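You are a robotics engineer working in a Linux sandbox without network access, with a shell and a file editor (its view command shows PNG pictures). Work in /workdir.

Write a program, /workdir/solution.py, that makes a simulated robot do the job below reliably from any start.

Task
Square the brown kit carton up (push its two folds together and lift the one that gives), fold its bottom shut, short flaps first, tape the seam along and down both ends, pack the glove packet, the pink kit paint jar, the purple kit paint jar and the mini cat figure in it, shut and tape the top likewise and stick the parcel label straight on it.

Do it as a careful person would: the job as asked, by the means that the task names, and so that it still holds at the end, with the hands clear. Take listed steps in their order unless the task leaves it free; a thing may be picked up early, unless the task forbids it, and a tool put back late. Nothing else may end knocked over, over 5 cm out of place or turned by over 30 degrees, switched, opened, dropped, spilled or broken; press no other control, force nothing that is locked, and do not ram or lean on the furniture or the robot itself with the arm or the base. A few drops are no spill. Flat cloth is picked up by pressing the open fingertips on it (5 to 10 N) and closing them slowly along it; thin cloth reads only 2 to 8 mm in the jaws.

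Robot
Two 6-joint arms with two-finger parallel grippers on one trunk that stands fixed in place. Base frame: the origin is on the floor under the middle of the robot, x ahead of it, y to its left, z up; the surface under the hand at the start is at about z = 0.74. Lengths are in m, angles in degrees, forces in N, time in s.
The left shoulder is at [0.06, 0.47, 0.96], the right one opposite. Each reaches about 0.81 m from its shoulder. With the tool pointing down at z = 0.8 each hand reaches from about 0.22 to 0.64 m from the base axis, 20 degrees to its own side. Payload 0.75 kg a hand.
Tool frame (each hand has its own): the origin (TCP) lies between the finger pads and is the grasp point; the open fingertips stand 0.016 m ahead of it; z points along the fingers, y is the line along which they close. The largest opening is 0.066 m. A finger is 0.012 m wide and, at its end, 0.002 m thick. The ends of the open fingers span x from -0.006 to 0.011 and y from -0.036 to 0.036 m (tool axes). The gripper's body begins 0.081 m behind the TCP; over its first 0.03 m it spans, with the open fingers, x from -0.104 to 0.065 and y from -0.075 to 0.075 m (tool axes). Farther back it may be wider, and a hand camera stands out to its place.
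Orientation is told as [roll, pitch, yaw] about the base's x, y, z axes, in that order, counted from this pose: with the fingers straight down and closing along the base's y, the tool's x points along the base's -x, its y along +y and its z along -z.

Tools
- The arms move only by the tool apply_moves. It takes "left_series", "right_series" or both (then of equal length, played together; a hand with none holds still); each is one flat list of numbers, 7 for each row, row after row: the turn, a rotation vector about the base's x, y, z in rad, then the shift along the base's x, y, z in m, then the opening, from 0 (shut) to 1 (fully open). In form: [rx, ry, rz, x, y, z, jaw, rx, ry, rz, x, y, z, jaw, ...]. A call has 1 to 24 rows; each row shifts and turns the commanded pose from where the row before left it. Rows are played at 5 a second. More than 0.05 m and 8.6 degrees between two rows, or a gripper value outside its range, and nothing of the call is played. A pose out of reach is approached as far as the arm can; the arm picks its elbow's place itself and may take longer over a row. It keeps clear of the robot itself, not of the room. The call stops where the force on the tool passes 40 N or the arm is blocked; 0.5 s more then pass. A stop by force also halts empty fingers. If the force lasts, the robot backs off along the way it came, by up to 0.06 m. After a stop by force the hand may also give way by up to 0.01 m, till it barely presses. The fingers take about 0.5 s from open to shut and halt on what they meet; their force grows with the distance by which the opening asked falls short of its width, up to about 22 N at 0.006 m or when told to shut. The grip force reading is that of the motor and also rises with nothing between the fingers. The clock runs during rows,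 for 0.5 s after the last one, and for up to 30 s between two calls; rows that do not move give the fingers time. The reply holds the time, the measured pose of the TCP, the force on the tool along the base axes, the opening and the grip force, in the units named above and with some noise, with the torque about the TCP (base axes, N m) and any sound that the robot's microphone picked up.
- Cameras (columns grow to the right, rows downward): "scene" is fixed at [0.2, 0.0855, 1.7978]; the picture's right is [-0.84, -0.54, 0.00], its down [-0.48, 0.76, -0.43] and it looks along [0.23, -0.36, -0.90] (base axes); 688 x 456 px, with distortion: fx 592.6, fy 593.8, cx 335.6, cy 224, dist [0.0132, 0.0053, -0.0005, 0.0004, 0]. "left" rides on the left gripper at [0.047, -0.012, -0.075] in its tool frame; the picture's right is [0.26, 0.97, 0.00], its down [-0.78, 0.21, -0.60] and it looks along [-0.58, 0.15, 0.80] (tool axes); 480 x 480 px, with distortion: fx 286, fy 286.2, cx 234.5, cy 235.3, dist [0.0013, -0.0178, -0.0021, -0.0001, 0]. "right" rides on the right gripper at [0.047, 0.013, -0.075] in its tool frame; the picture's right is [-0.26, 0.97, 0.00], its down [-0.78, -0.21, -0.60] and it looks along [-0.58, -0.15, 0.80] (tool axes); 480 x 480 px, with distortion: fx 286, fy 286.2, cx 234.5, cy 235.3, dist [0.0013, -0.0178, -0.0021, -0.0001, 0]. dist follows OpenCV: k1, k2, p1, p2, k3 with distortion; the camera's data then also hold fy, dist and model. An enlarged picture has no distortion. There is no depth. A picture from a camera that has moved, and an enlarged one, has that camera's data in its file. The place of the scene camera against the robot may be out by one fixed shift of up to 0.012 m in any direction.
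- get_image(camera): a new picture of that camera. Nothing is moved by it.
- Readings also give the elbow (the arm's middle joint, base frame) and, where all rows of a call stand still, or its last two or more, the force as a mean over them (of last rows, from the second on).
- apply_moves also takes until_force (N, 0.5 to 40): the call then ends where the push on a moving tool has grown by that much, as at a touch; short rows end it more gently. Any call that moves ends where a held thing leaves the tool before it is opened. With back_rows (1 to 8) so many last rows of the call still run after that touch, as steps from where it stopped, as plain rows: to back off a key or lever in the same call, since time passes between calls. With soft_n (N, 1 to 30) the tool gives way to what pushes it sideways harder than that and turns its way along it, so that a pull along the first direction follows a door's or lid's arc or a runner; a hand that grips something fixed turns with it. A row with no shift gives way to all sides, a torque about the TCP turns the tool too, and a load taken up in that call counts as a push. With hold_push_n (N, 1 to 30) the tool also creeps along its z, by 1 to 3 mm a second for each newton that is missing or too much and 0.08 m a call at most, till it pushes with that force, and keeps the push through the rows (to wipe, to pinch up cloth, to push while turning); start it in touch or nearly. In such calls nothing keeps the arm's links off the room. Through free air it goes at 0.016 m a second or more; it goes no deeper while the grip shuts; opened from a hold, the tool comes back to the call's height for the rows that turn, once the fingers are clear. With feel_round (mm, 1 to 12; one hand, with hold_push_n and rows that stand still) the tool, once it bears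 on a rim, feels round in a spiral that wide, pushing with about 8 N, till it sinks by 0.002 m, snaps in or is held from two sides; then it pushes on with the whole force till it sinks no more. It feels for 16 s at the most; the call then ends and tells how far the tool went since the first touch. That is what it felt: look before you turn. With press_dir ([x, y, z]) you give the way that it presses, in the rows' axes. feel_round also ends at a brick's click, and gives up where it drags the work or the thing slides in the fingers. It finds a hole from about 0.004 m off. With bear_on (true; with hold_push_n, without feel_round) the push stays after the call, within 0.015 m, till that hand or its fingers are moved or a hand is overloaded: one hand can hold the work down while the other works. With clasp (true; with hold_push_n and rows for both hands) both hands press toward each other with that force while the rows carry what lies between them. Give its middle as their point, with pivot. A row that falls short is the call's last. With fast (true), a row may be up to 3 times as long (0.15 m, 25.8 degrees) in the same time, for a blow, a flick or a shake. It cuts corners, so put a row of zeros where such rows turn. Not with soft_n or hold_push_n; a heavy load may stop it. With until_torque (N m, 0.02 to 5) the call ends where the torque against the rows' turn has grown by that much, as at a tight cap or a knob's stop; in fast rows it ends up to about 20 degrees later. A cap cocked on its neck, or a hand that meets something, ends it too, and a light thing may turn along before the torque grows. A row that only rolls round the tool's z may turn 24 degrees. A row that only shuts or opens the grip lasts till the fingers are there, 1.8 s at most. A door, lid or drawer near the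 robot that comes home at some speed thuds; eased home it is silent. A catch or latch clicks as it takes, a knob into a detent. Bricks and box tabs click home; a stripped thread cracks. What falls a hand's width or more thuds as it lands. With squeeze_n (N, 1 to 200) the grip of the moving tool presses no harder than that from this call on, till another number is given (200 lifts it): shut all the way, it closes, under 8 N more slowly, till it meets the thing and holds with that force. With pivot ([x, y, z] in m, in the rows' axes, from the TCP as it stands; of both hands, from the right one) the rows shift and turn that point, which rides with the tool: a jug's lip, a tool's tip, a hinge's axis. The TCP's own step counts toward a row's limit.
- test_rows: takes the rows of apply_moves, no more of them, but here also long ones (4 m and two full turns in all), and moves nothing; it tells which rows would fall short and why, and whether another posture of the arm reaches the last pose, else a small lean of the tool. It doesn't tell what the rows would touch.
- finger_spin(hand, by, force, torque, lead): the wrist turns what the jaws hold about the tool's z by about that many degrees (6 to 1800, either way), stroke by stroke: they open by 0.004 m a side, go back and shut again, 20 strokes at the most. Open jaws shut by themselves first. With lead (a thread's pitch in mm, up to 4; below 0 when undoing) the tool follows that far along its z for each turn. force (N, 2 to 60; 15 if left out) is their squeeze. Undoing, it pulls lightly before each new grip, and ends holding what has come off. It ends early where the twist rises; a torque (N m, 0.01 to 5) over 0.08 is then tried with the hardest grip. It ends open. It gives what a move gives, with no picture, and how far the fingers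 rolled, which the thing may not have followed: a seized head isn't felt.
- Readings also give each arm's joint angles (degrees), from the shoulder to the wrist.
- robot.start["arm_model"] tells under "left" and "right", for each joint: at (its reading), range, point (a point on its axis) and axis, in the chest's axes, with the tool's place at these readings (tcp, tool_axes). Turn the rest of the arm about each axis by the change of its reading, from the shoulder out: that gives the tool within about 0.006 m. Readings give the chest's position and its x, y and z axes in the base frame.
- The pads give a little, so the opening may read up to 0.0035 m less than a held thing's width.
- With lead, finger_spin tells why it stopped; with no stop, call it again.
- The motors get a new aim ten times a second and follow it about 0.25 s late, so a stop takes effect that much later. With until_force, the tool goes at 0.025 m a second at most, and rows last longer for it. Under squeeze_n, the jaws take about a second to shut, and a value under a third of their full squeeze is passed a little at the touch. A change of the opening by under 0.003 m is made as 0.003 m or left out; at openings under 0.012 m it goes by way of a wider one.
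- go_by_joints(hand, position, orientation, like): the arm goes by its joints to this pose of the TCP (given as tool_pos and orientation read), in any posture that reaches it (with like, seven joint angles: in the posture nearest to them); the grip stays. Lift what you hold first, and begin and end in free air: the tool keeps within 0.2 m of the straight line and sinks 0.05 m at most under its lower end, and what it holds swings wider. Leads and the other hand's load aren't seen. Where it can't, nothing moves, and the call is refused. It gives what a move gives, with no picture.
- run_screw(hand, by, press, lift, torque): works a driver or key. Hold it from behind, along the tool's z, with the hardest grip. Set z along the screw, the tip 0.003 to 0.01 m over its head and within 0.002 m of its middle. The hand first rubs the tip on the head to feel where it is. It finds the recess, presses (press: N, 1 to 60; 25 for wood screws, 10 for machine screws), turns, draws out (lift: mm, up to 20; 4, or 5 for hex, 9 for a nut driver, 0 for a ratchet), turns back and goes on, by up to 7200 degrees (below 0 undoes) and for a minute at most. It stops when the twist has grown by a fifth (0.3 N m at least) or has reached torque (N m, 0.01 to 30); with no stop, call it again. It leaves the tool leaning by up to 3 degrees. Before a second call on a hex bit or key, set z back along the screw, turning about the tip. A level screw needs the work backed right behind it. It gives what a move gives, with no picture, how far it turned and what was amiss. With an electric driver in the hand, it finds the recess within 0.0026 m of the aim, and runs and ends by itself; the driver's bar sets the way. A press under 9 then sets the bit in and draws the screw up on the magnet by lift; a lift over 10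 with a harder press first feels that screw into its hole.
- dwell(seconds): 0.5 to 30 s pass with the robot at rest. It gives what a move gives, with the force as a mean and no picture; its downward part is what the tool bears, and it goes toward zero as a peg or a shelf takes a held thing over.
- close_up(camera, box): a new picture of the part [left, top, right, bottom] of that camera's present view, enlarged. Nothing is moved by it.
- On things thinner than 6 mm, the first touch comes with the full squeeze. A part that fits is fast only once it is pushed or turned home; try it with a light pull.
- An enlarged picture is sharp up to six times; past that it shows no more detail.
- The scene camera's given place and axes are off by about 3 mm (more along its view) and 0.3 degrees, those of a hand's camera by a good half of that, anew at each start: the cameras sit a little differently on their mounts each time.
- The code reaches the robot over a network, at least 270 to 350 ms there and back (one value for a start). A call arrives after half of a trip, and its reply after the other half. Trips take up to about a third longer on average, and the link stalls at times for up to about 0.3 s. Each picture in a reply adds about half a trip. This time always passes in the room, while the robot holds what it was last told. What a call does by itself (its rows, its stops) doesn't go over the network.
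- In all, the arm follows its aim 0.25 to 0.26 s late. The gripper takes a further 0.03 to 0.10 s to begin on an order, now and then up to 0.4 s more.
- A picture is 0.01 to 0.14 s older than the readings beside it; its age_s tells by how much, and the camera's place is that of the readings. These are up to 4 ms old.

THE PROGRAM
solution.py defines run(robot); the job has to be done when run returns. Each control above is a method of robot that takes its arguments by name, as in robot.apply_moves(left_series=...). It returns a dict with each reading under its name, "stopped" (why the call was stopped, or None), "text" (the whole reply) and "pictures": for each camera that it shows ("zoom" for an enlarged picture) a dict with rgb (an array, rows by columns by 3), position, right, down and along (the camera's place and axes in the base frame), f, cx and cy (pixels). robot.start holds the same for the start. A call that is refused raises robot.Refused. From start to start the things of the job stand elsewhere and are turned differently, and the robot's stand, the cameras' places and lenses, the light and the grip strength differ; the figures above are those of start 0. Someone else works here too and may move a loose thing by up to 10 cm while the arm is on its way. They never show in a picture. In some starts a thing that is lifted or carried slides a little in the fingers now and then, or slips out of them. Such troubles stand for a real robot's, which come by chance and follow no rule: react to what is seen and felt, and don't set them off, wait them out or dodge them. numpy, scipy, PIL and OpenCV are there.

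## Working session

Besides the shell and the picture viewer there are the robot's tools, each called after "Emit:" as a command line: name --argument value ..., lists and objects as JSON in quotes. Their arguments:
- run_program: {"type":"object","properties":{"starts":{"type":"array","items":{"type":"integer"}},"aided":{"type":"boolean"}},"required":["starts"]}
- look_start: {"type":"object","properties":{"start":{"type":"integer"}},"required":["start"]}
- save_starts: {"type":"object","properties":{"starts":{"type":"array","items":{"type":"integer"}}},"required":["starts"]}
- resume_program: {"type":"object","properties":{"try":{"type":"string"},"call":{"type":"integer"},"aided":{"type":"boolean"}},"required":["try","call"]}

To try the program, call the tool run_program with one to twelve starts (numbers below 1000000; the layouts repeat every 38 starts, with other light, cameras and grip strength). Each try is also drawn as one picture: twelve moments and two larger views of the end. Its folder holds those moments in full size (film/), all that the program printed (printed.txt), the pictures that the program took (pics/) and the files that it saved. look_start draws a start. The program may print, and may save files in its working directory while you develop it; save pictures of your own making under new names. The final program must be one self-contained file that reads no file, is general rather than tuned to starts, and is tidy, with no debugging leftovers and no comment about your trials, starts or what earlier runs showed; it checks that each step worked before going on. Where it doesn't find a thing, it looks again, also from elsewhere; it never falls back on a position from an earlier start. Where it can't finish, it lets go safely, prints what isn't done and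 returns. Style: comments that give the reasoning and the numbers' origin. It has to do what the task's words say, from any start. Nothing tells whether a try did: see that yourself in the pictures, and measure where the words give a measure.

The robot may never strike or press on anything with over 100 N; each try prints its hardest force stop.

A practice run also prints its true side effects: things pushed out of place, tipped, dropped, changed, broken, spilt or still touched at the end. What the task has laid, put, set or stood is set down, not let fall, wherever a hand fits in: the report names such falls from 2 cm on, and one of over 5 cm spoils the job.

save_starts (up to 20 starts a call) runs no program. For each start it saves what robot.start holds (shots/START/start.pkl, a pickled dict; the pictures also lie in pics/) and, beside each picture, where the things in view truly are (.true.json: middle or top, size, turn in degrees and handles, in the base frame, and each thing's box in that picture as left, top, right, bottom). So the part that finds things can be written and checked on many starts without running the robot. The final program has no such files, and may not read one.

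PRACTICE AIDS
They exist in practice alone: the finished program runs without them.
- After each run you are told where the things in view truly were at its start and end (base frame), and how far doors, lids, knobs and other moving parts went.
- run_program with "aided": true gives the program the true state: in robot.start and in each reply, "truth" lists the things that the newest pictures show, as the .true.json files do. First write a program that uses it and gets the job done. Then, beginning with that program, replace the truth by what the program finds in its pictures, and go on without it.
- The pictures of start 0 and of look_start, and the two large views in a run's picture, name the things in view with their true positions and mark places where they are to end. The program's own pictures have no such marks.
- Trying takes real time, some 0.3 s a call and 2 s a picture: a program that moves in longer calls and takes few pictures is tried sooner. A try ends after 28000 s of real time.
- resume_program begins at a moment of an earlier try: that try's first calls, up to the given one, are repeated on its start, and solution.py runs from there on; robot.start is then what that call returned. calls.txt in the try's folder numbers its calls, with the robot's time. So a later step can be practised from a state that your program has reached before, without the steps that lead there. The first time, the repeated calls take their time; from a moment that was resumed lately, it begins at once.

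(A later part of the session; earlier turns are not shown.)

```bash
cd /workdir; cat src/i_tape.py src/k_job.py
```

```text
# ---------------------------------------------------------------- taping
# The gun's frame lies in the middle of its roll: x points to its head, and z is up as it lies
# on the table. Its measures are from close-ups. The fingers lean by 45 degrees, so that a
# longer part of their pads bears on the handle and the gun doesn't droop. The hand's camera is
# toward the roll: that way the wrist can turn the gun from one end of the carton to the other.

ROLLER, ROLLER_RADIUS, HANDLE = vec(0.105, -0.06, 0), 0.012, 0.022
GUN_HOLD = tool((-0.083, -0.0245, -0.01), X - Z, -Y)
RING = np.array([[cos(a), sin(a), 0] for a in range(0, 360, 12)])
GUN_POINTS = np.vstack([ring + z * Z for z in (-0.029, 0, 0.029) for ring in (0.054 * RING, ROLLER + 0.012 * RING[::3])]
                       + [np.linspace((-0.06, y, z), (-0.187, y, z), 10) for y in (-0.035, -0.012) for z in (-0.015, 0.015)]
                       + [np.linspace((0.04, -0.01, z), (0.094, -0.033, z), 5) for z in (-0.029, 0.029)])
# The faces that the tape runs over: where the roller's axle is at the end's upper edge or the
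# seam's middle, the way along the face, and its outward normal.
END = -(LENGTH / 2 + BOARD + ROLLER_RADIUS) * X, Z, -X
SEAM = (BOARD + ROLLER_RADIUS) * Z, X, Z
# The loose tape between the roll and the roller, 48 mm wide, and the table on either side of it.
LOOSE_TAPE = [('orange', weight, np.vstack([np.linspace((0.07, -0.003, z), (0.11, -0.048, z), 15) for z in np.r_[zs, -zs]]))
              for weight, zs in ((1, np.arange(0.001, 0.024, 0.002)), (-1, np.arange(0.025, 0.04, 0.002)))]
UPRIGHT_GUN = 80  # at this slope the fingers are right over the roller


class Taper(Packer):
    gun_home = None  # where the gun has to go back to, while it is away from there

    def within_wrist(self, place):
        """The wrist has its stop where the gun points straight away from the shoulder. Such a gun
        is gripped a few degrees askew, and the jaws turn it to the pose that is given back."""
        def reached(place):
            track = [self.right.joints_for(shifted(place @ GUN_HOLD, rise * Z), 0.005) for rise in (0.08, -0.005)]
            return all(q is not None and abs(q[3]) < 172 for q in track) and abs(track[0][3] - track[1][3]) < 90

        places = [turned(place, Z, turn, at(place, GUN_HOLD[:3, 3])) for turn in sorted(range(-12, 13), key=abs)]
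        return next(filter(reached, places), place)

    def take_gun(self):
        if GUN not in self.places:  # it has slipped out of the fingers
            self.places[GUN] = self.gun_lost
            self.find_again(GUN)
        for _ in range(5):
            self.travel('right', shifted(self.within_wrist(self.places[GUN]) @ GUN_HOLD, 0.07 * Z), self.around([GUN]), 0.05)
            self.settle('right')
            if self.check_place('right', GUN) is None:
                continue
            place = self.within_wrist(self.places[GUN])
            T = place @ GUN_HOLD
            q = self.right.joints_for(T, 0.005)
            if q is None or abs(q[3] - self.right.aim[3]) > 90:  # the wrist has to go round the other way
                continue
            self.move({'right': shifted(T, 0.05 * Z)})
            self.settle('right')
            if self.descend('right', T):
                self.grip('right', 0.028, rest=1)
                self.grip('right', 0, rest=3, squeeze_n=200)
                if self.shift('right', 0.08 * Z) and abs(self.right.width - HANDLE) < 0.004:
                    del self.places[GUN]
                    self.hold = turned(GUN_HOLD, Y, -3)
                    self.gun_home = place if self.gun_home is None else self.gun_home
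                    self.right.load = at(inv(GUN_HOLD), GUN_POINTS)
                    return
                self.move({'right': T}, speed=0.05)
            self.grip('right', 0.05, rest=2)
            self.move({'right': shifted(T, 0.08 * Z)})
        raise Trouble('the tape gun cannot be picked up')

    def sight_gun(self):
        """The gun droops in the jaws by 1 to 6 degrees as it is lifted, and each degree takes its
        roller 3 mm aside. Held at the far end, it mostly shows that to the scene camera."""
        view = self.look_down(at(self.right.tcp @ inv(self.hold), ROLLER), 0.12)
        holds = [turned(GUN_HOLD, Y, droop) for droop in np.arange(-20, 10, 0.25)]
        scores = [likeness([view], LOOSE_TAPE, self.right.tcp @ inv(hold))[0] for hold in holds]
        if max(scores) > 0.5:
            self.hold = holds[np.argmax(scores)]
            self.right.load = at(inv(self.hold), GUN_POINTS)
        return max(scores)

    def check_gun(self):
        if self.right.width < 0.015:
            self.right.load = np.zeros((0, 3))
            place = self.right.tcp @ inv(self.hold)
            self.gun_lost = standing(*place[:2, 3], self.gun_home[2, 3], heading(place[:3, 0]))
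            raise Trouble('the tape gun has slipped out of the fingers')

    def return_gun(self):
        T = self.gun_home @ self.hold
        self.travel('right', shifted(T, 0.07 * Z), self.around())
        self.check_gun()
        self.settle('right')
        self.move({'right': shifted(T, 0.012 * Z)}, speed=0.05)
        self.lower(['right'], 3, 0.012)
        self.grip('right', 0.05, rest=2)
        self.right.load = np.zeros((0, 3))
        self.places[GUN], self.gun_home = self.gun_home, None
        self.shift('right', 0.07 * Z)

    def move_gun(self, place):
        self.gun_home = self.within_wrist(place)
        self.insist(lambda: (self.take_gun(), self.return_gun()), lambda: self.gun_home is None, 'the tape gun cannot be moved')

    def withdraw(self):
        if len(self.right.load) and self.gun_home is not None:
            self.move({'right': shifted(self.right.tcp, 0.06 * Z)}, speed=0.06)
            self.let_go('left')
            self.go_home('left')
            self.return_gun()
        super().withdraw()

    def hold_seam(self):
        """Presses both long flaps shut near their near end, with one finger on each."""
        box, axes = self.box, self.box.frame[:3, :3]

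        def tips(angle):
            return box.on_flap('left', angle, 0.058, -0.06), box.on_flap('right', angle, 0.058, 0.06)

        def place(lean, sign, angle, rise=0.0):
            return fingers(np.mean(tips(angle), 0) + rise * Z, -axes @ (Z + X * tan(lean)), sign * axes @ Y)

        way = self.best('left', lambda *way: [place(*way, 50, 0.03), place(*way, 90)],
                        product((30, 40, 46), (1, -1)), self.around(SIDES), 0.05)
        self.travel('left', place(*way, 50, 0.03), self.around(), 0.064)
        self.settle('left')
        for angle, rise in ((53, 0), (65, 0), (78, 0), (90, 0), (90, -0.015)):
            self.move({'left': place(*way, angle, rise)}, speed=0.05, jaws={'left': norm(np.subtract(*tips(angle))) - 0.002})
        box.flaps.update(left=90, right=90)

    def gun_on(self, face, along, slope, off=0.0):
        """The tool's pose with the roller that far along a face and off it; slope is the angle by
        which the handle rises from the direction of the near end."""
        origin, way, out = face
        handle = X * cos(slope) + Z * sin(slope)
        R = np.column_stack([-handle, np.cross(handle, Y), Y])
        return self.box.frame @ pose(origin + way * along + out * off - R @ ROLLER, R) @ self.hold

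    def roll(self, face, along, slope, off):
        """Goes there, makes up for the lag along the face and gives the sounds that were heard."""
        T = self.gun_on(face, along, slope, off)
        if face is SEAM:  # pressed down, the gun leans aside by a third as much, unseen by the motors
            T = shifted(T, self.box.frame[:3, 1] * min(off, 0) / 3)
        self.move({'right': shifted(T, self.extra)}, speed=0.06)
        self.check_gun()
        self.short = at(T @ inv(self.hold), ROLLER) - at(self.right.tcp @ inv(self.hold), ROLLER)
        out = self.box.frame[:3, :3] @ face[2]
        self.extra = self.extra + 0.6 * (self.short - out * (out @ self.short) * (off < 0.01))
        self.extra *= min(1, 0.015 / max(norm(self.extra), 1e-9))
        sounds, self.heard = self.heard, []
        return sounds

    def tape_up(self, slope):
        """Tapes up the end, which takes three rips, and round its edge. The gun yields downward
        under the push, by about as much as it is pressed, so the stroke may have to go on high."""
        for press in (0.018, 0.023, 0.028):
            rips = 0
            self.roll(END, -0.052, slope, 0.015)
            for along in np.arange(-0.052, press + 0.01, 0.007):
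                for sound in self.roll(END, along, slope, -press):
                    rips = rips + 1 if sound == 'rip' else 0
                if rips >= 3:
                    self.roll(END, along + 0.02, slope, -press)
                    self.roll(END, along + 0.048, slope, -0.008)
                    return
            self.roll(END, 0.045, slope, 0.02)
        raise Trouble('the tape does not stick to the end of the carton')

    def tape_seam(self, start, end):
        """Rolls along with the hand held 10 mm off its aim, which is 5 to 15 N. Where the tape snaps
        or stays silent, it goes back and presses harder; such a patch has a snap of its own."""
        for patch, bearing in enumerate((0.01, 0.012, 0.014)):
            good, press = start, bearing - 0.002
            for along in np.r_[start, np.linspace(start, end, int((end - start) / 0.009) + 2)]:
                sounds = self.roll(SEAM, along, UPRIGHT_GUN, -press)
                press = np.clip(press + 0.7 * (bearing + self.short[2]), bearing - 0.005, bearing + 0.006)
                if along > good + 0.04 or 'snap' in sounds and not (patch and along < start + 0.01):
                    break
                good = along if sounds else good
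            else:
                return
            start = max(good - 0.035, -0.108)
            self.shift('right', 0.028 * Z)
            self.roll(SEAM, start, UPRIGHT_GUN, 0.012)
        raise Trouble('the tape does not stick to the seam')

    def tape(self):
        """Lays one strip up the far end and along the seam. Its way is checked by ear: it rips once
        for each 2 cm that stick, and snaps where it starts anew after a gap."""
        def room(slope):
            path = [self.gun_on(END, along, slope) for along in (0.02, -0.055)]
            return self.rate('right', [path], self.things(), self.right.width, [self.homes['left']], 0.012)[0]

        # The flatter the gun points at the wall, the less the push turns it in the jaws.
        slope, self.extra = max((142, 135, 128, 121), key=room), np.zeros(3)
        self.travel('right', self.gun_on(END, -0.052, slope, 0.025), self.around())
        self.check_gun()
        self.settle('right')
        self.sight_gun()
        self.hold_seam()
        self.heard = []
        self.tape_up(slope)
        self.roll(SEAM, -0.1, 110, 0.025)
        self.roll(SEAM, -0.099, UPRIGHT_GUN, 0.012)
        self.tape_seam(-0.099, -0.01)
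        # The tape and the roller now hold the flaps, and the left hand can give up the seam.
        self.back_off('left', by=0.05)
        self.go_home('left')
        self.tape_seam(-0.01, 0.1)
        self.shift('right', 0.045 * Z)  # the blade cuts the tape as the gun leaves

    def seam_taped(self):
        """On the tape the board looks lighter or redder than beside it, by 0.15 or more in all; a
        seam that has sprung open looks darker by as much."""
        def band(*ys):
            points = [[(x, sign * y, BOARD) for x in np.linspace(-0.1, 0.08, 90)] for y in ys for sign in (1, -1)]
            colours, seen = self.overview.look_up(self.overview.colours, at(self.box.frame, np.array(points)))
            return (colours @ (1, 2, 0)).reshape(4, 9, 10).mean((0, 2)), seen.reshape(4, 9, 10).min((0, 2)) > 0.5

        (on, seen), (beside, seen_too) = band(0.013, 0.017), band(0.032, 0.036)
        steps = (on - beside)[seen & seen_too]
        if (steps < -0.08).sum() > len(steps) / 2:
            self.box.flaps.update(left=53, right=53)
        return (steps < 0.03).sum() <= 1
# ---------------------------------------------------------------- the job
# The gun reaches both ends and the seam only with the carton near one place and heading. It is
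# turned over where both hands meet its long walls head on, and packed where the left hand
# comes down into it upright.

TAPING = (0.36, -0.115, 125)
CLASP = 0.078  # how far below the shut bottom the hands hold the carton: level with its weight
LABEL_LENGTH, LABEL_SPOT = 0.114, vec(0, -0.032, BOARD)  # beside the seam, as the leaflet shows

LABEL = LOOKS[FEEDER][2][:2]
HANGING = pose(LABEL_SPOT + vec(-0.008, 0, 0.072), rot(Y, -35) @ rot(Z, 90))  # the label as it is held over its spot


class Job(Opener):
    label_hold, label_fix = None, np.eye(4)

    def short_shut(self, *names, spare=0):
        """The long flaps jam on short ones that rest at 86 degrees or less."""
        return min(self.box.flaps[name] for name in names) > 88 + spare

    def begin_bottom(self):
        if isinstance(self.box, Tube):
            self.stand_up(self.work_place(UPSIDE_DOWN)[1])
        else:
            self.pinch('right', 'left')
        if self.box.flaps['near'] < 30:
            # Pushed next to the wall that is held, the first flap squares the carton instead of shearing it.
            self.box.frame = self.box.frame @ pose(-X * sin(self.box.skew) * WIDTH / 2)
            self.box.skew = 0
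            # The held flap is bent outward, or the short one would jam on it as the carton gives.
            self.move({'right': self.box.hinge('left', -8) @ inv(self.box.hinge('left', self.box.flaps['left'])) @ self.right.goal})
            self.box.flaps['left'] = -8
            self.fold('left', 'near', [0, 15, 30, 45, 60, 75, 90, 100], 0.063, (15, 5), -0.055 * Y)
        self.fold_short('left', 'near', 162, -0.03 * Y)
        self.let_go('right')
        self.box.flaps['left'] = 0

    def shut_bottom(self):
        def far():
            self.pinch('left', 'right', leans=(-24, -12, -34))
            self.fold_short('right', 'far', 157)
            self.let_go('left')

        # The first flap comes back up by 10 degrees when the second one is pressed in.
        self.insist(self.begin_bottom, lambda: isinstance(self.box, Box) and self.short_shut('near', spare=8), 'a short bottom flap does not stay shut')
        self.insist(far, lambda: self.short_shut('far'), 'a short bottom flap does not stay shut')

    def station(self, z):
        """The place for taping, as near the middle as the things on the table let the carton turn."""
        x, ring = max(TAPING[0], self.front + 0.09), 0.142 * RING
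        places = [standing(x - nearer, TAPING[1] - aside, z, TAPING[2]) for aside in (0, 0.015, 0.03, 0.05) for nearer in (0, 0.015)]
        return max(places, key=lambda K: min(gap(ring + (*K[:2, 3], TABLE + 0.03), self.things()), 0.01))

    def tape_end(self, station):
        def step():
            self.place_box(station, within=0.04)
            self.take_gun()
            if not (self.seam_taped() and laid):
                self.tape()
                laid.append(True)
            self.return_gun()

        laid = []
        self.insist(step, lambda: self.seam_taped() and laid and self.gun_home is None, 'the tape does not hold', 4)

    def seal(self):
        """The gun only works up the end that is far from the left arm. So the carton is turned
        round after one strip, and a second one laps over the first."""
        station = self.station(self.box.frame[2, 3])
        self.insist(lambda: (self.place_box(station), self.fold_long()), lambda: min(self.box.flaps[name] for name in LONG) > 37,
                    'the long flaps do not fold', **dict.fromkeys(LONG, range(-70, 80, 4)))
        self.tape_end(station)
        self.box.frame = self.box.frame @ pose(R=rot(Z, 180))
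        self.tape_end(station)

    def clasp(self, side, frame, pitch, off):
        """The open tool with its fingertips on a long wall; frame lies between the two hands."""
        out = SIDES[side][0]
        return frame @ fingers(out * (WIDTH / 2 + BOARD + off), -out * cos(pitch) - Z * sin(pitch), X if side == 'left' else -X)

    def flip_stations(self, frame):
        """The frames between the hands as the carton goes over, each with the fingers' pitch. They
        always point down by 12 degrees at the table, to keep the hands off it, and never by more."""
        start = frame @ pose(-CLASP * Z)
        (x, y), yaw = frame[:2, 3], heading(frame[:3, 0])
        middle = standing(x + 0.02, y, 0.92, yaw)
        end = standing(x + 0.01, y, UPRIGHT - HEIGHT + CLASP + 0.008, yaw) @ pose(R=rot(Y, 180))
        rolls = [(middle @ pose(R=rot(Y, roll)), 12 * cos(roll)) for roll in range(0, 181, 15)]
        return [(start, 12), (shifted(start, 0.02 * Z), 12)] + rolls + [(end, -12)]

    def approach(self, side, frame):
        return [self.clasp(side, frame @ pose((rise - CLASP) * Z), 12, 0.02) for rise in (0.07, 0)]

    def flip_room(self, frame):
        stations = self.flip_stations(frame)
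        paths = {side: self.approach(side, frame) + [self.clasp(side, *station, 0) for station in stations[3::3]]
                 + [self.clasp(side, *stations[-1], 0.03)] for side in HANDS}
        return min(self.rate(side, [path], self.things(), 0.06)[0] for side, path in paths.items())

    def swivel(self):
        def step():
            places = [standing(x, y, UPSIDE_DOWN, yaw) for yaw in (178, 190) for x in (0.38, 0.36, 0.34) for y in (-0.12, -0.14)]
            if max(map(self.flip_room, places)) < 0.008:
                self.park_gun()
            self.slide_box(max(places, key=lambda K: min(self.flip_room(K), 0.015)))

        self.insist(step, lambda: abs(wrap(heading(self.box.frame[:3, 0]) - 184)) < 16 and self.flip_room(self.box.frame) > 0.004,
                    'there is no room to turn the carton over', 5)

    def flip(self):
        stations = self.flip_stations(self.box.frame)
        for side in HANDS:
            self.travel(side, self.approach(side, self.box.frame)[0], self.around(), 0.06)
        self.move({side: self.approach(side, self.box.frame)[1] for side in HANDS})
        self.settle(*HANDS)
        self.move({side: self.clasp(side, *stations[0], -0.009) for side in HANDS}, speed=0.04)
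        self.move({side: [self.clasp(side, *station, -0.009) for station in stations[1:]] for side in HANDS}, speed=0.08, turn=25)
        self.lower(HANDS, 2.5, 0.02)
        self.move({side: self.clasp(side, shifted(stations[-1][0], -0.006 * Z), -12, 0.03) for side in HANDS}, speed=0.04)
        self.box = Box(standing(*stations[-1][0][:2, 3], UPRIGHT, heading(self.box.frame[:3, 0])))
        self.find_box()

    def fill(self):
        self.insist(self.splay, lambda: max(self.box.flaps[name] for name in LONG) < -35, 'the long flaps do not hang outward',
                    **dict.fromkeys(LONG, range(-72, 5, 4)))
        taping = self.station(UPRIGHT)
        self.place_box(taping, self.work_place(UPRIGHT)[1])
        self.pack()
        self.place_box(taping)

    def shut_top(self):
        def step():
            self.pinch('left', 'left')
            for name in ('far', 'near'):
                if not self.short_shut(name):
                    self.fold_short('right', name, 152)
            self.let_go('left')

        self.insist(step, lambda: self.short_shut('far', 'near'), 'a short top flap does not stay shut')

    def on_label(self, frame, tilt, sign, aside, hanging):
        """The left tool on the free end of a label that runs along the frame's y. A hanging label
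        follows the pads, so the fingers are then turned aside within their plane."""
        T = frame @ fingers(0 * X, Y * cos(tilt) - Z * sin(tilt), sign * Z)
        return turned(T, sign * T[:3, 1] if hanging else Z, aside, frame[:3, 3])

    def take_label(self):
        """Peels the label off by the end that juts out, and holds it over the carton."""
        def path(*way):
            T = self.on_label(self.places[FEEDER] @ pose((0, 0.016 - LABEL_LENGTH / 2, 0)), *way, False)
            peeled = shifted(T, 0.06 * (Z - self.places[FEEDER][:3, 1]))
            return [shifted(peeled, 0.08 * Z), peeled, shifted(T, -0.045 * T[:3, 2]), T]

        def can_lay(way):  # also if the label should turn in the fingers
            self.label_hold = way[1:]
            return all(self.can_lay(pose(R=rot(Z, turn))) for turn in (-5, 5, 0))

        for attempt in range(5):
            groups = [list(filter(can_lay, product((20, 30), (1, -1), [aside]))) for aside in (0, -20, 20, -40, 40, -60)]
            if not attempt and max(self.rate('left', [path(*way) for way in group], self.around([FEEDER]), 0.025)[0] for group in groups) < 0.004:
                self.place_box(self.station(UPRIGHT), within=0.012)
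                continue
            way = self.prefer('left', path, groups, self.around([FEEDER]), 0.025)
            self.travel('left', path(*way)[2], self.around(), 0.025)
            if self.check_place(None, FEEDER) is None:
                continue
            lifted, peeled, before, grip = path(*way)
            self.move({'left': before})
            self.settle('left')
            self.descend('left', grip, 0.04)
            self.grip('left', 0, rest=3, squeeze_n=200)
            self.move({'left': peeled}, speed=0.04)
            self.move({'left': lifted})
            self.label_hold = way[1:]
            self.left.load = at(inv(self.laying(32, 20, up=0.04)) @ self.box.frame @ HANGING, rectangle(-0.04, 0.04, -0.06, 0.06, 0, 0.012))
            self.travel('left', self.laying(32, 20, up=0.04), self.around())
            feeder = self.places[FEEDER][:3, 3]
            if self.match(FEEDER, [self.look_down(feeder, 0.13)], feeder, 0.02)[0] < SURE[FEEDER]:
                self.places[EMPTY] = self.places.pop(FEEDER)
                return
            self.left.load = np.zeros((0, 3))
        raise Trouble('the label does not come off its feeder')

    def laying(self, angle, tilt, radius=0.096, up=0.0, back=0.0):
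        """The left tool with the label rising at that angle from where its far end belongs."""
        tip = LABEL_SPOT + vec(radius * cos(angle) + back - LABEL_LENGTH / 2, 0, radius * sin(angle) + 0.003 + up)
        return self.on_label(self.box.frame @ self.label_fix @ standing(*tip, 90), tilt, *self.label_hold, True)

    def can_lay(self, fix):
        """Adopts this correction of the hand's poses over the carton, and tells whether they are reached."""
        self.label_fix = fix
        poses = [self.laying(32, 20, up=0.04), self.laying(1, 26), self.laying(1, 26, up=0.03, back=0.09)]
        return self.rate('left', [poses], self.things())[0] > 0.002

    def find_label(self, view, near):
        score = lambda T: likeness([view], LABEL, T)[0]
        offsets = product(*[np.arange(-0.024, 0.025, 0.006)] * 2, range(-20, 21, 5))
        label = refine(score, max((slid(near, p) for p in offsets), key=score), 3)
        return score(label), label

    def aim_label(self):
        """The label may have turned in the fingers, and the carton may have been moved."""
        for _ in range(3):
            self.settle('left')
            view, frame, fix = self.look_down(self.box.frame[:3, 3], 0.22), self.box.frame, self.label_fix
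            score, label = self.find_label(view, frame @ HANGING)
            sight = self.sight(view)
            box = sight.fit([self.box], {})
            if sight.believes(box) and sight.score(box) > sight.score(self.box) + 0.3:
                self.box = box
            if score > 0.35:  # its place along the carton hardly matters, and depends on how it hangs
                miss = inv(HANGING) @ inv(frame) @ label
                label = frame @ HANGING @ pose(miss[:3, 3] * X, miss[:3, :3])
                wanted = HANGING @ inv(label) @ frame @ fix
                any(self.can_lay(between(fix, wanted, share)) for share in (1, 0.6, 0.3, 0))
            T = self.laying(32, 20, up=0.04)
            if norm((T - self.left.goal)[:3, 3]) < 0.003 and norm(turn_between(T, self.left.goal)) < 0.025:
                return
            self.travel('left', T, self.around())

    def stick_label(self):
        """The label hangs by 35 degrees, so its far end touches first and it is laid down about that.
        The right hand holds it while the left one draws its finger from the glue, and presses it on."""
        def dab(lean, aside, turn, x, rise):
            return self.box.frame @ fingers(LABEL_SPOT + vec(x, 0, rise), -(Z + Y * tan(lean) - X * tan(aside)), rot(Z, turn) @ X)

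        self.aim_label()
        self.settle('left')
        self.left.load = np.zeros((0, 3))
        self.move({'left': [self.laying(*step) for step in ((32, 20, 0.094), (20, 22, 0.095), (10, 24), (1, 26))]}, speed=0.035)
        way = self.best('right', lambda *way: [dab(*way, -0.02, 0.04), dab(*way, -0.02, 0.015)],
                        product((10, 25, 35), (0, 15, 30), range(0, 360, 45)), self.around(LONG))
        self.travel('right', dab(*way, -0.02, 0.03), self.around(), 0)
        self.settle('right')
        self.move({'right': dab(*way, -0.02, -0.008)}, speed=0.04)
        self.grip('left', 0.012, rest=2)
        self.move({'left': [self.laying(1, 26, up=0.007, back=back) for back in (0.012, 0.03)]}, speed=0.02)
        self.move({'left': self.laying(1, 26, up=0.03, back=0.09)})
        presses = [(x, rise) for x in (0.015, 0.045, -0.045) for rise in (0.015, -0.008, 0.015)]
        self.move({'right': [dab(*way, *spot) for spot in [(-0.02, 0.015)] + presses + [(-0.045, 0.05)]]}, speed=0.04)
        self.find_box()
        self.check_label()

    def check_label(self):
        spot = self.box.frame @ standing(*LABEL_SPOT, 90)
        score, label = self.find_label(self.overview, spot)
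        if score < 0.25 or abs(wrap(heading(label[:3, 0]) - heading(spot[:3, 0]))) > 6:
            raise Trouble('the label is not seen to lie straight on the carton')

    def give_up(self):
        """Sets down what the hands hold and takes them out of the way, as far as that can be done."""
        def set_down():
            for side, arm in self.arms.items():
                if len(arm.load) and (side == 'left' or self.gun_home is None):
                    self.lower([side], 2, 0.25)
                    self.release(side, OPENING)

        for step in (set_down, self.withdraw, self.put_back, lambda: self.go_home(*HANDS)):
            with suppress(Exception):
                step()


def run(robot):
    job = Job(robot)
    stages = [('finding the things', [job.survey]),
              ('squaring the carton up', [job.make_room, job.square_up]),
              ('folding its bottom shut', [job.shut_bottom]),
              ('taping the bottom', [job.seal]),
              ('packing the four things', [job.swivel, job.flip, job.fill]),
              ('shutting and taping the top', [job.shut_top, job.seal]),
              ('sticking the label on straight', [job.take_label, job.stick_label]),
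              ('putting back what was moved aside', [job.put_back])]
    for done, (_, steps) in enumerate(stages):
        try:
            for step in steps:
                step()
        except Exception as trouble:  # whatever the cause, the hands have to let go
            job.give_up()
            print(f"Stopped: {trouble}. Not done: {', '.join(name for name, _ in stages[done:])}.")
            return
    print('The carton is packed, taped and labelled.')
```

```bash
cd /workdir; cat src/e_eyes.py src/h_pack.py
```

```text
# ---------------------------------------------------------------- finding things

PACKET, PINK, PURPLE, CAT = 'glove packet', 'pink jar', 'purple jar', 'cat figure'
FEEDER, EMPTY, GUN, LEAFLET = 'label feeder', 'empty feeder', 'tape gun', 'leaflet'
SIZES = {PACKET: (0.09, 0.048, 0.026), PINK: (0.048, 0.048, 0.05), PURPLE: (0.048, 0.048, 0.05), CAT: (0.048, 0.031, 0.077),
         FEEDER: (0.12, 0.145, 0.077), EMPTY: (0.12, 0.145, 0.077), GUN: (0.31, 0.13, 0.06), LEAFLET: (0.1, 0.43, 0.29)}
# Where these boxes lie in their things' frames, if not at the origin. The leaflet leans back.
MIDDLES = {FEEDER: pose((0, 0.014, -0.0375)), EMPTY: pose((0, 0.014, -0.0375)), GUN: pose((-0.035, -0.009, 0)),
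           LEAFLET: pose((0.087, 0, 0.125), rot(Y, 15))}
JAR = [(1, ring(0, 0.0158, 0.025)), (-0.8, ring(0.0162, 0.022, 0.025))]
# For each thing: the height of its frame, the turns to try, and its pattern, measured in close-ups.
# The feeder's frame is that of the label, which juts out toward -y. The gun's is its roll's,
# and the leaflet's is in the middle of its foot.
LOOKS = {
    PINK: (0.025, [0], [('pink', *patch) for patch in JAR]),
    PURPLE: (0.025, [0], [('purple', *patch) for patch in JAR]),
    PACKET: (0.013, range(0, 360, 10), [('blue', 0.8, border(-0.045, 0.045, 0, 0.024, 0.013, -0.004, 0.002)),
                                        ('blue', -0.6, border(-0.045, 0.045, -0.024, 0, 0.013, -0.004, 0.002)),
                                        ('light', 0.5, border(-0.045, 0.045, -0.024, 0, 0.013, -0.004, 0.002)),
                                        ('light', -0.5, border(-0.045, 0.045, -0.024, 0, 0.013, 0.004, 0.002))]),
    FEEDER: (0.075, range(0, 360, 6), [('light', 1, border(-0.038, 0.038, -0.057, 0.057, 0, -0.005, 0.0025)),
                                       ('light', -0.7, border(-0.038, 0.038, -0.057, 0.057, 0, 0.005, 0.0025)),
                                       ('light', -0.3, rectangle(-0.055, 0.055, 0.06, 0.08, 0, 0.005))]),
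    EMPTY: (0.075, np.arange(-42, 43, 6), [('dark', weight, border(-0.06, 0.06, -0.0325, 0.0855, z, width))
                                           for weight, z, width in ((0.7, 0, -0.006), (0.3, -0.075, -0.006), (-0.5, 0, 0.006))]),
    GUN: (0.029, range(0, 360, 5), [('red', 0.4, ring(0.026, 0.037, 0.025, 0.003)), ('orange', 0.3, ring(0.039, 0.05, 0.025, 0.003)),
                                    ('red', 0.4, rectangle(-0.185, -0.07, -0.034, -0.015, 0)),
                                    ('red', -0.2, rectangle(-0.185, -0.07, -0.054, -0.036, 0)),
                                    ('red', -0.2, rectangle(-0.185, -0.07, -0.013, 0.005, 0))]),
    LEAFLET: (0, range(-20, 21, 2), [('white', 1, rectangle(0.002, 0.014, -0.21, 0.21, 0.003, 0.006)),
                                     ('white', -1, rectangle(-0.014, -0.002, -0.21, 0.21, 0, 0.006))])}
# The cat is as grey as the table and shows only by its shape, here in mm: head, body, muzzle,
# ears, arms and legs.
CAT_PARTS = np.array([[(0, 1.5, 17), (18, 14.7, 14.5)], [(0, 0.5, -9), (13.5, 12.5, 14)], [(0, -11.5, 14), (6, 5, 4)]]
                     + [[(sign * x, 0.5, z), half] for sign in (-1, 1) for x, z, half in (
                         (11.5, 34, (5, 3, 7)), (16.5, -10.5, (6, 5, 10)), (8, -27.5, (5, 8, 10.5)))]) / 1000
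CAT_RESTS = [np.eye(3), rot(X, -90)]  # on its feet or on its back; on its face it looks much the same
# The scores from which a match is believed, about midway between true and false ones.
SURE = {PINK: 0.5, PURPLE: 0.5, PACKET: 0.33, FEEDER: 0.4, EMPTY: 0.33, GUN: 0.33, CAT: 0.28, LEAFLET: 0.2}
# Each hand looks from these places (x, y, height) at these spots on the table, with its wrist
# rolled by so much. They differ in all the joints, so that each joint's error shows.
SURVEY = {'left': [((0.27, 0.27, 1.10), (0.42, 0.28), 0), ((0.36, 0.27, 1.09), (0.54, 0.14), 60),
                   ((0.45, 0.17, 1.04), (0.47, -0.12), 60), ((0.42, 0.07, 1.08), (0.52, -0.12), 120),
                   ((0.30, 0.03, 1.02), (0.42, -0.22), -120), ((0.26, 0.12, 1.08), (0.42, -0.04), 0)],
          'right': [((0.30, -0.52, 1.09), (0.47, -0.60), 0), ((0.44, -0.46, 1.06), (0.46, -0.62), 120),
                    ((0.47, -0.42, 1.05), (0.45, -0.20), 60), ((0.42, -0.14, 1.07), (0.52, 0.0), -120),
                    ((0.29, -0.12, 1.05), (0.45, -0.25), 120), ((0.27, -0.33, 1.10), (0.44, -0.22), 0)]}


def box_points(size):
    x, y, z = np.asarray(size) / 2
    return solid((-z, -x, x, -y, y), (z, -x, x, -y, y), 0.012)


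def standing(x, y, z, yaw):
    return pose((x, y, z), rot(Z, yaw))


def toppled(frame):
    return bool(frame[2, 2] < 0.5)


class Eyes(Body):
    def __init__(self, robot):
        super().__init__(robot)
        self.box = None
        self.places = {}  # the frames of the loose things on the table
        self.confirmed = self.front = self.left_edge = None
        self.overhead = View(robot.start['pictures']['scene'])
        self.overhead_fix = np.eye(4)
        self.mounts = {side: inv(arm.read_pose) @ camera_pose(robot.start['pictures'][side])
                       for side, arm in self.arms.items()}
        self.mount_fix = dict.fromkeys(HANDS, np.eye(4))
        self.homes = {side: self.choose_home(side) for side in HANDS}

    def choose_home(self, side):
        """Where the scene camera looks over an arm, that arm waits turned outward."""
        work = np.array(list(product(np.arange(0.26, 0.6, 0.05), np.arange(-0.28, 0.06, 0.05), (TABLE, 0.98))))
        sight = cKDTree(np.linspace(work, self.overhead.T[:3, 3], 50).reshape(-1, 3))

        def clear(T):
            return min(sight.query(at(T, hand_points(side, OPENING)))[0].min(),
                       sight.query(link_points(side, ik(side, T)))[0].min() - LINK_RADIUS, 0.025)

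        turns = (0, 25, 50, 75, 100) if side == 'left' else (0, -25, -50, -75)
        return max((turned(HOME[side], Z, turn, SHOULDER[side]) for turn in turns), key=clear)

    def things(self, without=()):
        return [(frame @ MIDDLES.get(name, np.eye(4)), SIZES[name]) for name, frame in self.places.items() if name not in without]

    def around(self, without=()):
        """The things on the table and the carton as boxes, less the named things and flaps."""
        return self.things(without) + (self.box.parts(without) if self.box else [])

    def aim_camera(self, side, eye, target, roll):
        """The tool's pose for a look at the target, which is kept above the fingers in the picture."""
        along = unit(np.subtract(target, eye))
        outward = unit((np.asarray(eye) - SHOULDER[side]) * vec(1, 1, 0))
        right = unit(np.cross(rot(along, roll) @ (outward + Z), along))
        axes = rot(right, -16) @ np.column_stack([right, np.cross(along, right), along])
        return pose(eye, axes) @ inv(self.mounts[side])

    def view(self, picture, side=None):
        """A picture with its camera's corrected pose, and with the robot masked out."""
        view = View(picture)
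        if side:
            q = ik(side, view.given @ inv(self.mounts[side]))
            view.side, view.q = side, self.arms[side].q if q is None else q
        self.place_camera(view)
        for arm in self.arms.values():
            if arm.side == side:
                for finger in finger_points(arm.width):
                    view.hide(at(arm.true_pose(view.q), finger), 8)
            else:
                view.hide_balls(at(arm.tcp, hand_points(arm.side, arm.width)[::3]), 0.016)
                view.hide_balls(np.vstack([link_points(arm.side, arm.q + arm.zero), SHOULDER[arm.side] - 0.06 * Z]), 0.055)
        view.balance()
        return view

    def place_camera(self, view):
        side = view.side
        view.T = (self.arms[side].true_pose(view.q) @ self.mounts[side] @ self.mount_fix[side] if side
                  else self.overhead_fix @ view.given)

    def look(self, camera):
        return self.view(self.call('get_image', camera=camera)['pictures'][camera], camera if camera in HANDS else None)

    def look_down(self, middle, radius):
        """An enlarged part of the scene camera's picture."""
        half = self.overhead.K[0, 0] * radius / norm(middle - self.overhead.T[:3, 3]) * vec(1.3, 1)
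        corners = np.clip(self.overhead.pixels(middle) + [-half, half], 0, np.subtract(self.overhead.free.shape[::-1], 1))
        return self.view(self.call('close_up', camera='scene', box=corners.astype(int).ravel().tolist())['pictures']['zoom'])

    def go_home(self, *sides):
        for side in sides:
            if norm(self.arms[side].goal - self.homes[side]) > 0.001:
                self.travel(side, self.homes[side], self.around())
            if self.arms[side].lost:
                self.jump(side, self.arms[side].aim)

    def look_round(self, side, stations):
        """Views from those of these stations that the hand has room for."""
        views = []
        for eye, target, roll in stations:
            T = self.aim_camera(side, eye, (*target, TABLE), roll)
            if self.rate(side, [[T]], self.around(), OPENING)[0] > 0.012:
                self.travel(side, T, self.around(), OPENING)
                views.append(self.look(side))
        self.go_home(side)
        return views

    def look_everywhere(self):
        views = [self.look('scene'), self.look_down(vec(0.45, -0.23, TABLE), 0.25), self.look_down(vec(0.45, 0.17, 0.77), 0.22)]
        return views + [view for side in HANDS for view in self.look_round(side, SURVEY[side])]

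    def find_edges(self, views):
        """The table's front and left edges: where the plan of it gets darker along its whole length."""
        light, points = plan(views, 'light', TABLE), grid(TABLE)
        xs, ys = points[:, 0, 0], points[0, :, 1]
        rise = np.median((np.roll(light, -1, 0) - np.roll(light, 1, 0))[:, (ys > -0.7) & (ys < 0.3)], 1)
        fall = np.median((np.roll(light, 1, 1) - np.roll(light, -1, 1))[(xs > 0.35) & (xs < 0.7)], 0)
        self.front = xs[np.argmax(rise * (xs > 0.16) * (xs < 0.33))]
        fall[-1] = 0.05  # where no edge shows, the table goes on beyond the plan
        self.left_edge = ys[np.argmax(fall * (ys > 0.3))]

    def match(self, name, views, near=vec(0.45, 0, 0), radius=1.0, decoys=(), rests=CAT_RESTS[:1]):
        """The score and the frame of a thing's best match within that distance from a point."""
        points = grid(TABLE + 0.03)
        away = lambda point: np.linalg.norm((points - point)[..., :2], axis=-1)
        x, y = points[..., 0], points[..., 1]
        allowed = (away(near) < radius) & (x > self.front + 0.02) & (y < self.left_edge - 0.015)
        allowed &= x > 0.58 if name == LEAFLET else x < 0.7
        for decoy in decoys:
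            allowed &= away(decoy) > 0.03
        if name != CAT:
            height, yaws, pattern = LOOKS[name]
            if name == EMPTY:  # it looks alike from all four sides
                yaws = yaws + heading(self.places[name][:3, 0])
            score = lambda T: likeness(views, pattern, T)[0]
            frame = refine(score, search(views, pattern, TABLE + height, yaws, allowed), 3 * (len(yaws) > 1))
            return score(frame), frame
        # Drawing the cat is slow, so it is only tried where something grey stands up from the table.
        for T, size in self.around([CAT]):
            allowed &= (np.abs(at(inv(T), points)) - np.divide(size, 2))[..., :2].max(-1) > 0.008
        matches = [(0, pose(near))]
        for R in rests:
            parts = np.stack([CAT_PARTS[:, 0] @ R.T, np.abs(CAT_PARTS[:, 1] @ R.T)], 1)
            half = np.abs(R[2]) @ SIZES[CAT] / 2
            relief = (np.prod([plan(views, 'relief', TABLE + k * half) for k in (0.8, 1.17, 1.55)], 0) ** (1 / 3) + 1e-6) * allowed
            peaks = np.argwhere((relief == ndimage.maximum_filter(relief, 9)) & allowed)
            spots = [(points[i, j], relief[i, j] / relief.max()) for i, j in peaks] if radius > 0.03 else [(near, 1)]
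            for spot, share in sorted(spots, key=lambda spot: -spot[1])[:4]:
                score, frame = match_figure(views, parts, vec(*spot[:2], TABLE + half), range(0, 360, 15), 0.032 if toppled(R) else 0.02)
                matches.append((score * (1 + share) / 2, frame @ pose(R=R)))
        return max(matches, key=lambda match: match[0])

    def survey(self):
        """Finds everything, and with it the errors of the arms and cameras."""
        for side in HANDS + HANDS:  # one hand may be in the other's way at first
            if norm(self.arms[side].goal[:3, 3] - self.homes[side][:3, 3]) > 0.001:
                self.jump(side, ik(side, self.homes[side]))
        for _ in range(3):
            views = self.look_everywhere()
            # Only the scene camera is well placed as yet, so its wide picture counts four times.
            flat = search(views[:1] * 3 + views, FLAT, TABLE, range(-150, -29, 5), grid(0)[..., 0] < 0.66)
            if self.calibrate(views[1:], flat):
                break
        else:
            raise Trouble('the flat carton is not to be seen')
        self.place_camera(views[0])
        self.find_edges(views)
        for name in (LEAFLET, FEEDER, GUN, PINK, PURPLE, PACKET, CAT):
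            score, self.places[name] = self.match(name, views)
            if score < SURE[name]:
                self.find_again(name)

    def look_closer(self, name, near):
        side = min(HANDS, key=lambda side: norm(near - SHOULDER[side]))
        back = unit((SHOULDER[side] - near) * vec(1, 1, 0))
        far = max(0.07, norm(near - SHOULDER[side]) - 0.58)
        eyes = [(near + out * rot(Z, aside) @ back, aside) for out in (far, far + 0.09) for aside in (-45, 45)]
        views = [self.look_down(near, 0.15)] + self.look_round(side, [((*eye[:2], 1.05), near[:2], roll) for eye, roll in eyes])
        return self.match(name, views, near, 0.14, rests=CAT_RESTS)

    def find_again(self, name):
        """Looks for a thing from several sides near its last place, and then all over the table."""
        self.go_home(*HANDS)
        matches, views = [self.look_closer(name, self.places[name][:3, 3])], []
        while matches[-1][0] < SURE[name] and len(matches) < 4:
            views = views or self.look_everywhere()
            guess = self.match(name, views, decoys=[frame[:3, 3] for _, frame in matches], rests=CAT_RESTS)[1]
            matches.append(self.look_closer(name, guess[:3, 3]))
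        score, self.places[name] = max(matches, key=lambda match: match[0])
        if score < 0.6 * SURE[name]:
            raise Trouble(f'the {name} is not to be seen')

    def check_place(self, side, name):
        """Looks at a thing from the hand just over it, or else from the scene camera. Gives the move
        from its supposed place to its true one, or None if the way to it has to be planned anew."""
        old = self.places[name]
        view = self.look(side) if side else self.look_down(old[:3, 3], 0.17)
        # Someone may have moved it by 10 cm. One picture doesn't do to find the cat that far off.
        score, frame = max((self.match(name, [view], old[:3, 3], radius, rests=[CAT_RESTS[toppled(old)]])
                            for radius in (0.02, 0.11)[:2 - (name == CAT)]), key=lambda match: match[0])
        if score >= SURE[name] * (1.25 if name == CAT else 1):  # a faint match of the cat may be 1 cm off
            self.places[name] = slid(old, (*(frame - old)[:2, 3], wrap(heading(frame[:3, 0]) - heading(old[:3, 0]), 180)))
        elif old is not self.confirmed:
            self.find_again(name)
            if norm((self.places[name] - old)[:2, 3]) < 0.01:  # it is there, but shows badly from above
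                self.confirmed = self.places[name]
            return None
        return self.places[name] @ inv(old) if norm((self.places[name] - old)[:2, 3]) < 0.025 else None

    def calibrate(self, views, first):
        """Fits the errors of the arms and cameras, so that all views agree on the flat carton's
        edges. The spreads are those that the robot's description gives, in degrees and mm."""
        arm_spread = [0.7, 0.4, 0.4, 2.5, 1.5, 2.5] + [3] * 3 + [0.15] * 3 + [1.5] * 3 + [0.2] * 3
        spread = vec(30, 30, 10, *[8] * 3, *[0.3] * 3, *arm_spread * 2)
        edges, self.box = flat_edges(), Tube(first)

        def adopt(p):
            self.box.frame = slid(first, p[:3] * (0.001, 0.001, 1))
            self.overhead_fix = nudge(p[3:9], self.overhead.given[:3, 3])
            for (side, arm), (zero, base, mount) in zip(self.arms.items(), p[9:].reshape(2, 3, 6)):
                arm.zero, arm.base, self.mount_fix[side] = zero, nudge(base, SHOULDER[side]), nudge(mount)
            for view in views:
                self.place_camera(view)

        def misses(p):
            adopt(p)
            points = at(self.box.frame, edges[:, 0])
            return [((view.pixels(points[found]) - pixels[found]) * normals[found]).sum(1)
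                    for view, (found, pixels, normals) in zip(views, steps)]

        def costs(p):
            # Edges that were mistaken for others weigh little; neighbours share their errors.
            miss, scale = np.concatenate(misses(p)), reach / 5
            return np.r_[np.sign(miss) * scale * np.sqrt(np.log1p((miss / scale) ** 2)) / 2, p / spread]

        p = np.zeros(len(spread))
        images = [tint(view, 'brown') * np.exp(np.minimum(view.colours[..., 0], 0)) for view in views]
        for reach in (40, 25, 12, 5, 3):
            adopt(p)
            steps = [find_steps(view, image, at(self.box.frame, edges), reach, 0.15) for view, image in zip(views, images)]
            p = least_squares(costs, p, x_scale=spread, max_nfev=6).x
        good = [(view.side, (np.abs(miss) < 1).sum()) for view, miss in zip(views, misses(p))]
        return all(sum(count for other, count in good if other == side) > 100 for side in HANDS)


# ---------------------------------------------------------------- packing
# The short flaps sweep through both ends of the carton when they are pressed in. Only the flat
# packet may lie there; the jars and the cat stand in a row across the middle. The packet goes
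# in tilted by 15 degrees, which keeps the hand's rail off the short flap above it.

FLOOR = -HEIGHT - 0.0005  # in the middle; the short flaps raise it by a board at the ends
# The places are those for a packet at the near end; the row keeps 9 mm away from it.
PLACES = {
    PACKET: [pose((0.046, y, FLOOR + BOARD + 0.0195), rot(Y, -15) @ rot(Z, 90)) for y in (0.012, -0.012)],
    PINK: [pose((-0.009, 0.047, FLOOR + 0.025), rot(Z, yaw)) for yaw in (90, 70, 110)],
    PURPLE: [pose((-0.009, -0.047, FLOOR + 0.025), rot(Z, yaw)) for yaw in (90, 70, 110)],
    CAT: [pose((-0.004, 0, FLOOR + 0.0385))]}
# How far over its middle each is held, and the squeeze in N; the packet is of thin card.
HOLDS = {PACKET: (0.013, 7), PINK: (0.019, 14), PURPLE: (0.019, 14), CAT: (0.0275, 10)}
PARKED = 0.17  # the work on the carton stays to the right of this y


class Packer(Folder):
    def plan_carry(self, side, name, goals, exact):
        """The tool's poses at both ends and the goal, for the best way to bring a thing to one of
        these goals; None if there is none. Only the packet has to be gripped in one direction."""
        frame, size, boxes = self.places[name], SIZES[name], self.around([name])
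        yaws = (0, 180) if name == PACKET or name == CAT and exact else range(0, 360, 10)
        leans = (0, 8, -8, 16, -16, 24, -24) + (34, -34, 44, -44, 54, -54, 62, -62) * (not exact)
        if toppled(frame):  # the hand takes it aslant and leans the other way to stand it up
            yaws, leans = (90, 270), (45, -45, 35, -35, 55, -55, 65, -65) * (not exact)
        picks = [frame @ pose(R=rot(Z, yaw)) for yaw in yaws]
        puts = [goal @ pose(R=rot(Z, yaw)) for goal in goals for yaw in ((0, 180) if exact else range(0, 360, 30))]
        plans = []
        for lean in leans:
            way, height = rot(Y, lean) @ -Z, HOLDS[name][0]
            spot = (height - 0.01) * Z - 0.009 * way if toppled(frame) else (height + (1e-4 * abs(lean) if abs(lean) < 50 else -0.004)) * Z
            hold = tool(spot, way, Y)
            rate = lambda frames, rise, width: self.rate(side, [[shifted(K @ hold, rise * Z), K @ hold] for K in frames], boxes, width)
            room, pick = rate(picks, 0.07, OPENING if len(yaws) > 2 else min(size[1] + 0.018, OPENING))
            if room > 0.003:
                room_there, put = rate(puts, 0.1, size[1] + 0.008)
                if room_there > 0.003:
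                    goal = puts[put] @ inv(picks[pick]) @ frame
                    plans.append((min(room, room_there, 0.0095) - 1e-4 * abs(lean), picks[pick] @ hold, puts[put] @ hold, goal))
                    if min(room, room_there) >= 0.0095:
                        break
        return max(plans, key=lambda plan: plan[0])[1:] if plans else None

    def descend(self, side, T, speed=0.08):
        """Goes straight to T from a settled pose, and tells whether nothing was in the way."""
        free = self.move({side: T}, speed=speed) and norm(self.arms[side].lag) < 0.009
        if free:
            self.settle(side, tries=2)
        return free

    def pick(self, side, name, T):
        """Takes a thing with the tool at T, as corrected by a last look, and tells whether it has it."""
        arm, size = self.arms[side], SIZES[name]
        self.travel(side, shifted(T, 0.07 * Z), self.around(), OPENING if size[1] > 0.04 else 0.056)
        self.settle(side)
        correction = self.check_place(side, name)
        if correction is None or arm.joints_for(correction @ T, 0.002) is None or arm.joints_for(shifted(correction @ T, 0.07 * Z), 0.002) is None:
            return False
        T = correction @ T
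        self.move({side: shifted(T, 0.045 * Z)})
        self.settle(side)
        if self.descend(side, T):
            self.grip(side, 0, rest=3, squeeze_n=HOLDS[name][1])
            if abs(arm.width - size[1]) < 0.011 and self.shift(side, 0.07 * Z) and arm.width > 0.02:
                arm.load = at(inv(T) @ self.places.pop(name), box_points(size))
                return True
        self.release(side, OPENING)
        self.find_again(name)
        return False

    def rise_clear(self, side):
        """Lifts the load over its neighbours, as the arm sags when it sets out sideways."""
        arm = self.arms[side]
        heights = [(self.room(side, self.around()).clearance(q), rise) for rise in (0, 0.02, 0.04)
                   for q in [arm.joints_for(shifted(arm.goal, rise * Z), 0.002)] if q is not None]
        rise = max(heights, key=lambda height: min(height[0], 0.025) - 0.1 * height[1], default=(0, 0))[1]
        return not rise or self.shift(side, rise * Z)

    def release(self, side, width):
        """The fingers open wide only when they are over the neighbours, before the hand goes up."""
        arm = self.arms[side]
        arm.load = np.zeros((0, 3))
        self.grip(side, min(arm.width + 0.011, width), rest=2)
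        self.shift(side, 0.007 * Z)
        self.grip(side, width)
        self.shift(side, 0.11 * Z if arm.goal[2, 3] < 0.83 else 0.03 * Z)

    def carry(self, side, name, plan, aside=0 * X):
        """Tries to bring a thing to its goal, and tells whether it was set down there. Where
        something is in the way, it tries again that much aside."""
        arm, start, (pick, put, goal) = self.arms[side], self.places[name], plan
        if not self.pick(side, name, pick):
            return False
        above = shifted(put, (0.115 if self.boxed(goal) else 0.06) * Z)
        try:
            held = self.rise_clear(side) and self.travel(side, above, self.around())
        except Trouble:  # it goes back to where it came from
            held, above, put, goal = True, arm.goal, pick, start
        if held:
            for k in range(3):
                self.settle(side)
                held = self.descend(side, shifted(put, k * aside + 0.01 * Z))
                if held or arm.width < 0.02 or k == 2:
                    break
                self.move({side: shifted(above, (k + 1) * aside)}, speed=0.08)
            held = held and self.move({side: shifted(put, k * aside - 0.001 * Z)}, speed=0.03)
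        held = held and arm.width > 0.02
        self.places[name] = standing(*(goal if held else arm.tcp)[:2, 3], TABLE + SIZES[name][2] / 2,
                                     heading(goal[:3, 0]) * (name in (PACKET, CAT)))
        self.release(side, min(max(arm.width, 0.03) + 0.02, OPENING))
        if not held:
            self.find_again(name)
        return held

    def boxed(self, frame):
        return isinstance(self.box, Box) and (np.abs(at(inv(self.box.frame), frame[:3, 3]))[:2] < (LENGTH / 2, WIDTH / 2)).all()

    def plan_parking(self, side, name, reserved=()):
        """A way to a spot that lies on the table and leaves a finger's room round the thing: on the
        left, or for the right hand in the middle, from where the left one takes it on."""
        xs = np.arange(0.28, 0.61, 0.012)
        xs, ys = (xs, np.arange(0.45, PARKED + 0.005, -0.012)) if side == 'left' else (xs[:9:2], np.arange(0.04, -0.09, -0.02))
        frame, others, reach = self.places[name], self.around([name]) + list(reserved), max(SIZES[name][:2]) / 2
        spots = [pose((x, y, TABLE + SIZES[name][2] / 2)) for y in ys for x in xs
                 if min(x - self.front, self.left_edge - y) > reach + 0.014
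                 and gap(vec(x, y, TABLE + 0.005)[None], others) > reach + 0.028]
        if toppled(frame) and not self.boxed(frame):  # it may also be stood up where it lies
            spots.insert(4, pose((*frame[:2, 3], TABLE + SIZES[name][2] / 2)))
        return self.plan_carry(side, name, spots[:5], False)

    def clear_table(self, reserved):
        """Parks the things to pack on the left, out of the carton's way and clear of these boxes."""
        def in_way(name):
            return self.places[name][1, 3] < PARKED or gap(at(self.places[name], box_points(SIZES[name])), reserved) < 0.015

        for _ in range(16):
            names = sorted(filter(in_way, HOLDS), key=lambda name: -self.places[name][1, 3])
            plans = ((side, name, self.plan_parking(side, name, reserved)) for side in HANDS for name in (names if side == 'left' else names[::-1]))
            side, name, plan = next((choice for choice in plans if choice[2]), (None,) * 3)
            if not names:
                return
            if plan is None:
                break
            self.carry(side, name, plan)
            if side == 'right' or self.places[name][1, 3] < PARKED:
                self.go_home(side)
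        raise Trouble('the table cannot be cleared for the carton')

    def pack(self):
        ends = [self.box.frame @ pose(R=rot(Z, turn)) for turn in (180, 0)]
        for name, places in PLACES.items():
            for _ in range(7):
                # What can't be gripped as it has to go in is first put where it can. What has
                # slipped into the carton is taken up again, as it may lie in the flaps' way.
                plan = (self.plan_carry('left', name, [end @ place for end in ends for place in places], True)
                        or self.plan_parking('left', name))
                if plan is None or self.carry('left', name, plan, -0.004 * ends[0][:3, 0]) and self.boxed(self.places[name]):
                    break
            if not self.boxed(self.places[name]):
                raise Trouble(f'the {name} cannot be put in')
            ends = [max(ends, key=lambda end: at(inv(end), self.places[name][:3, 3])[0])]
            del self.places[name]
```

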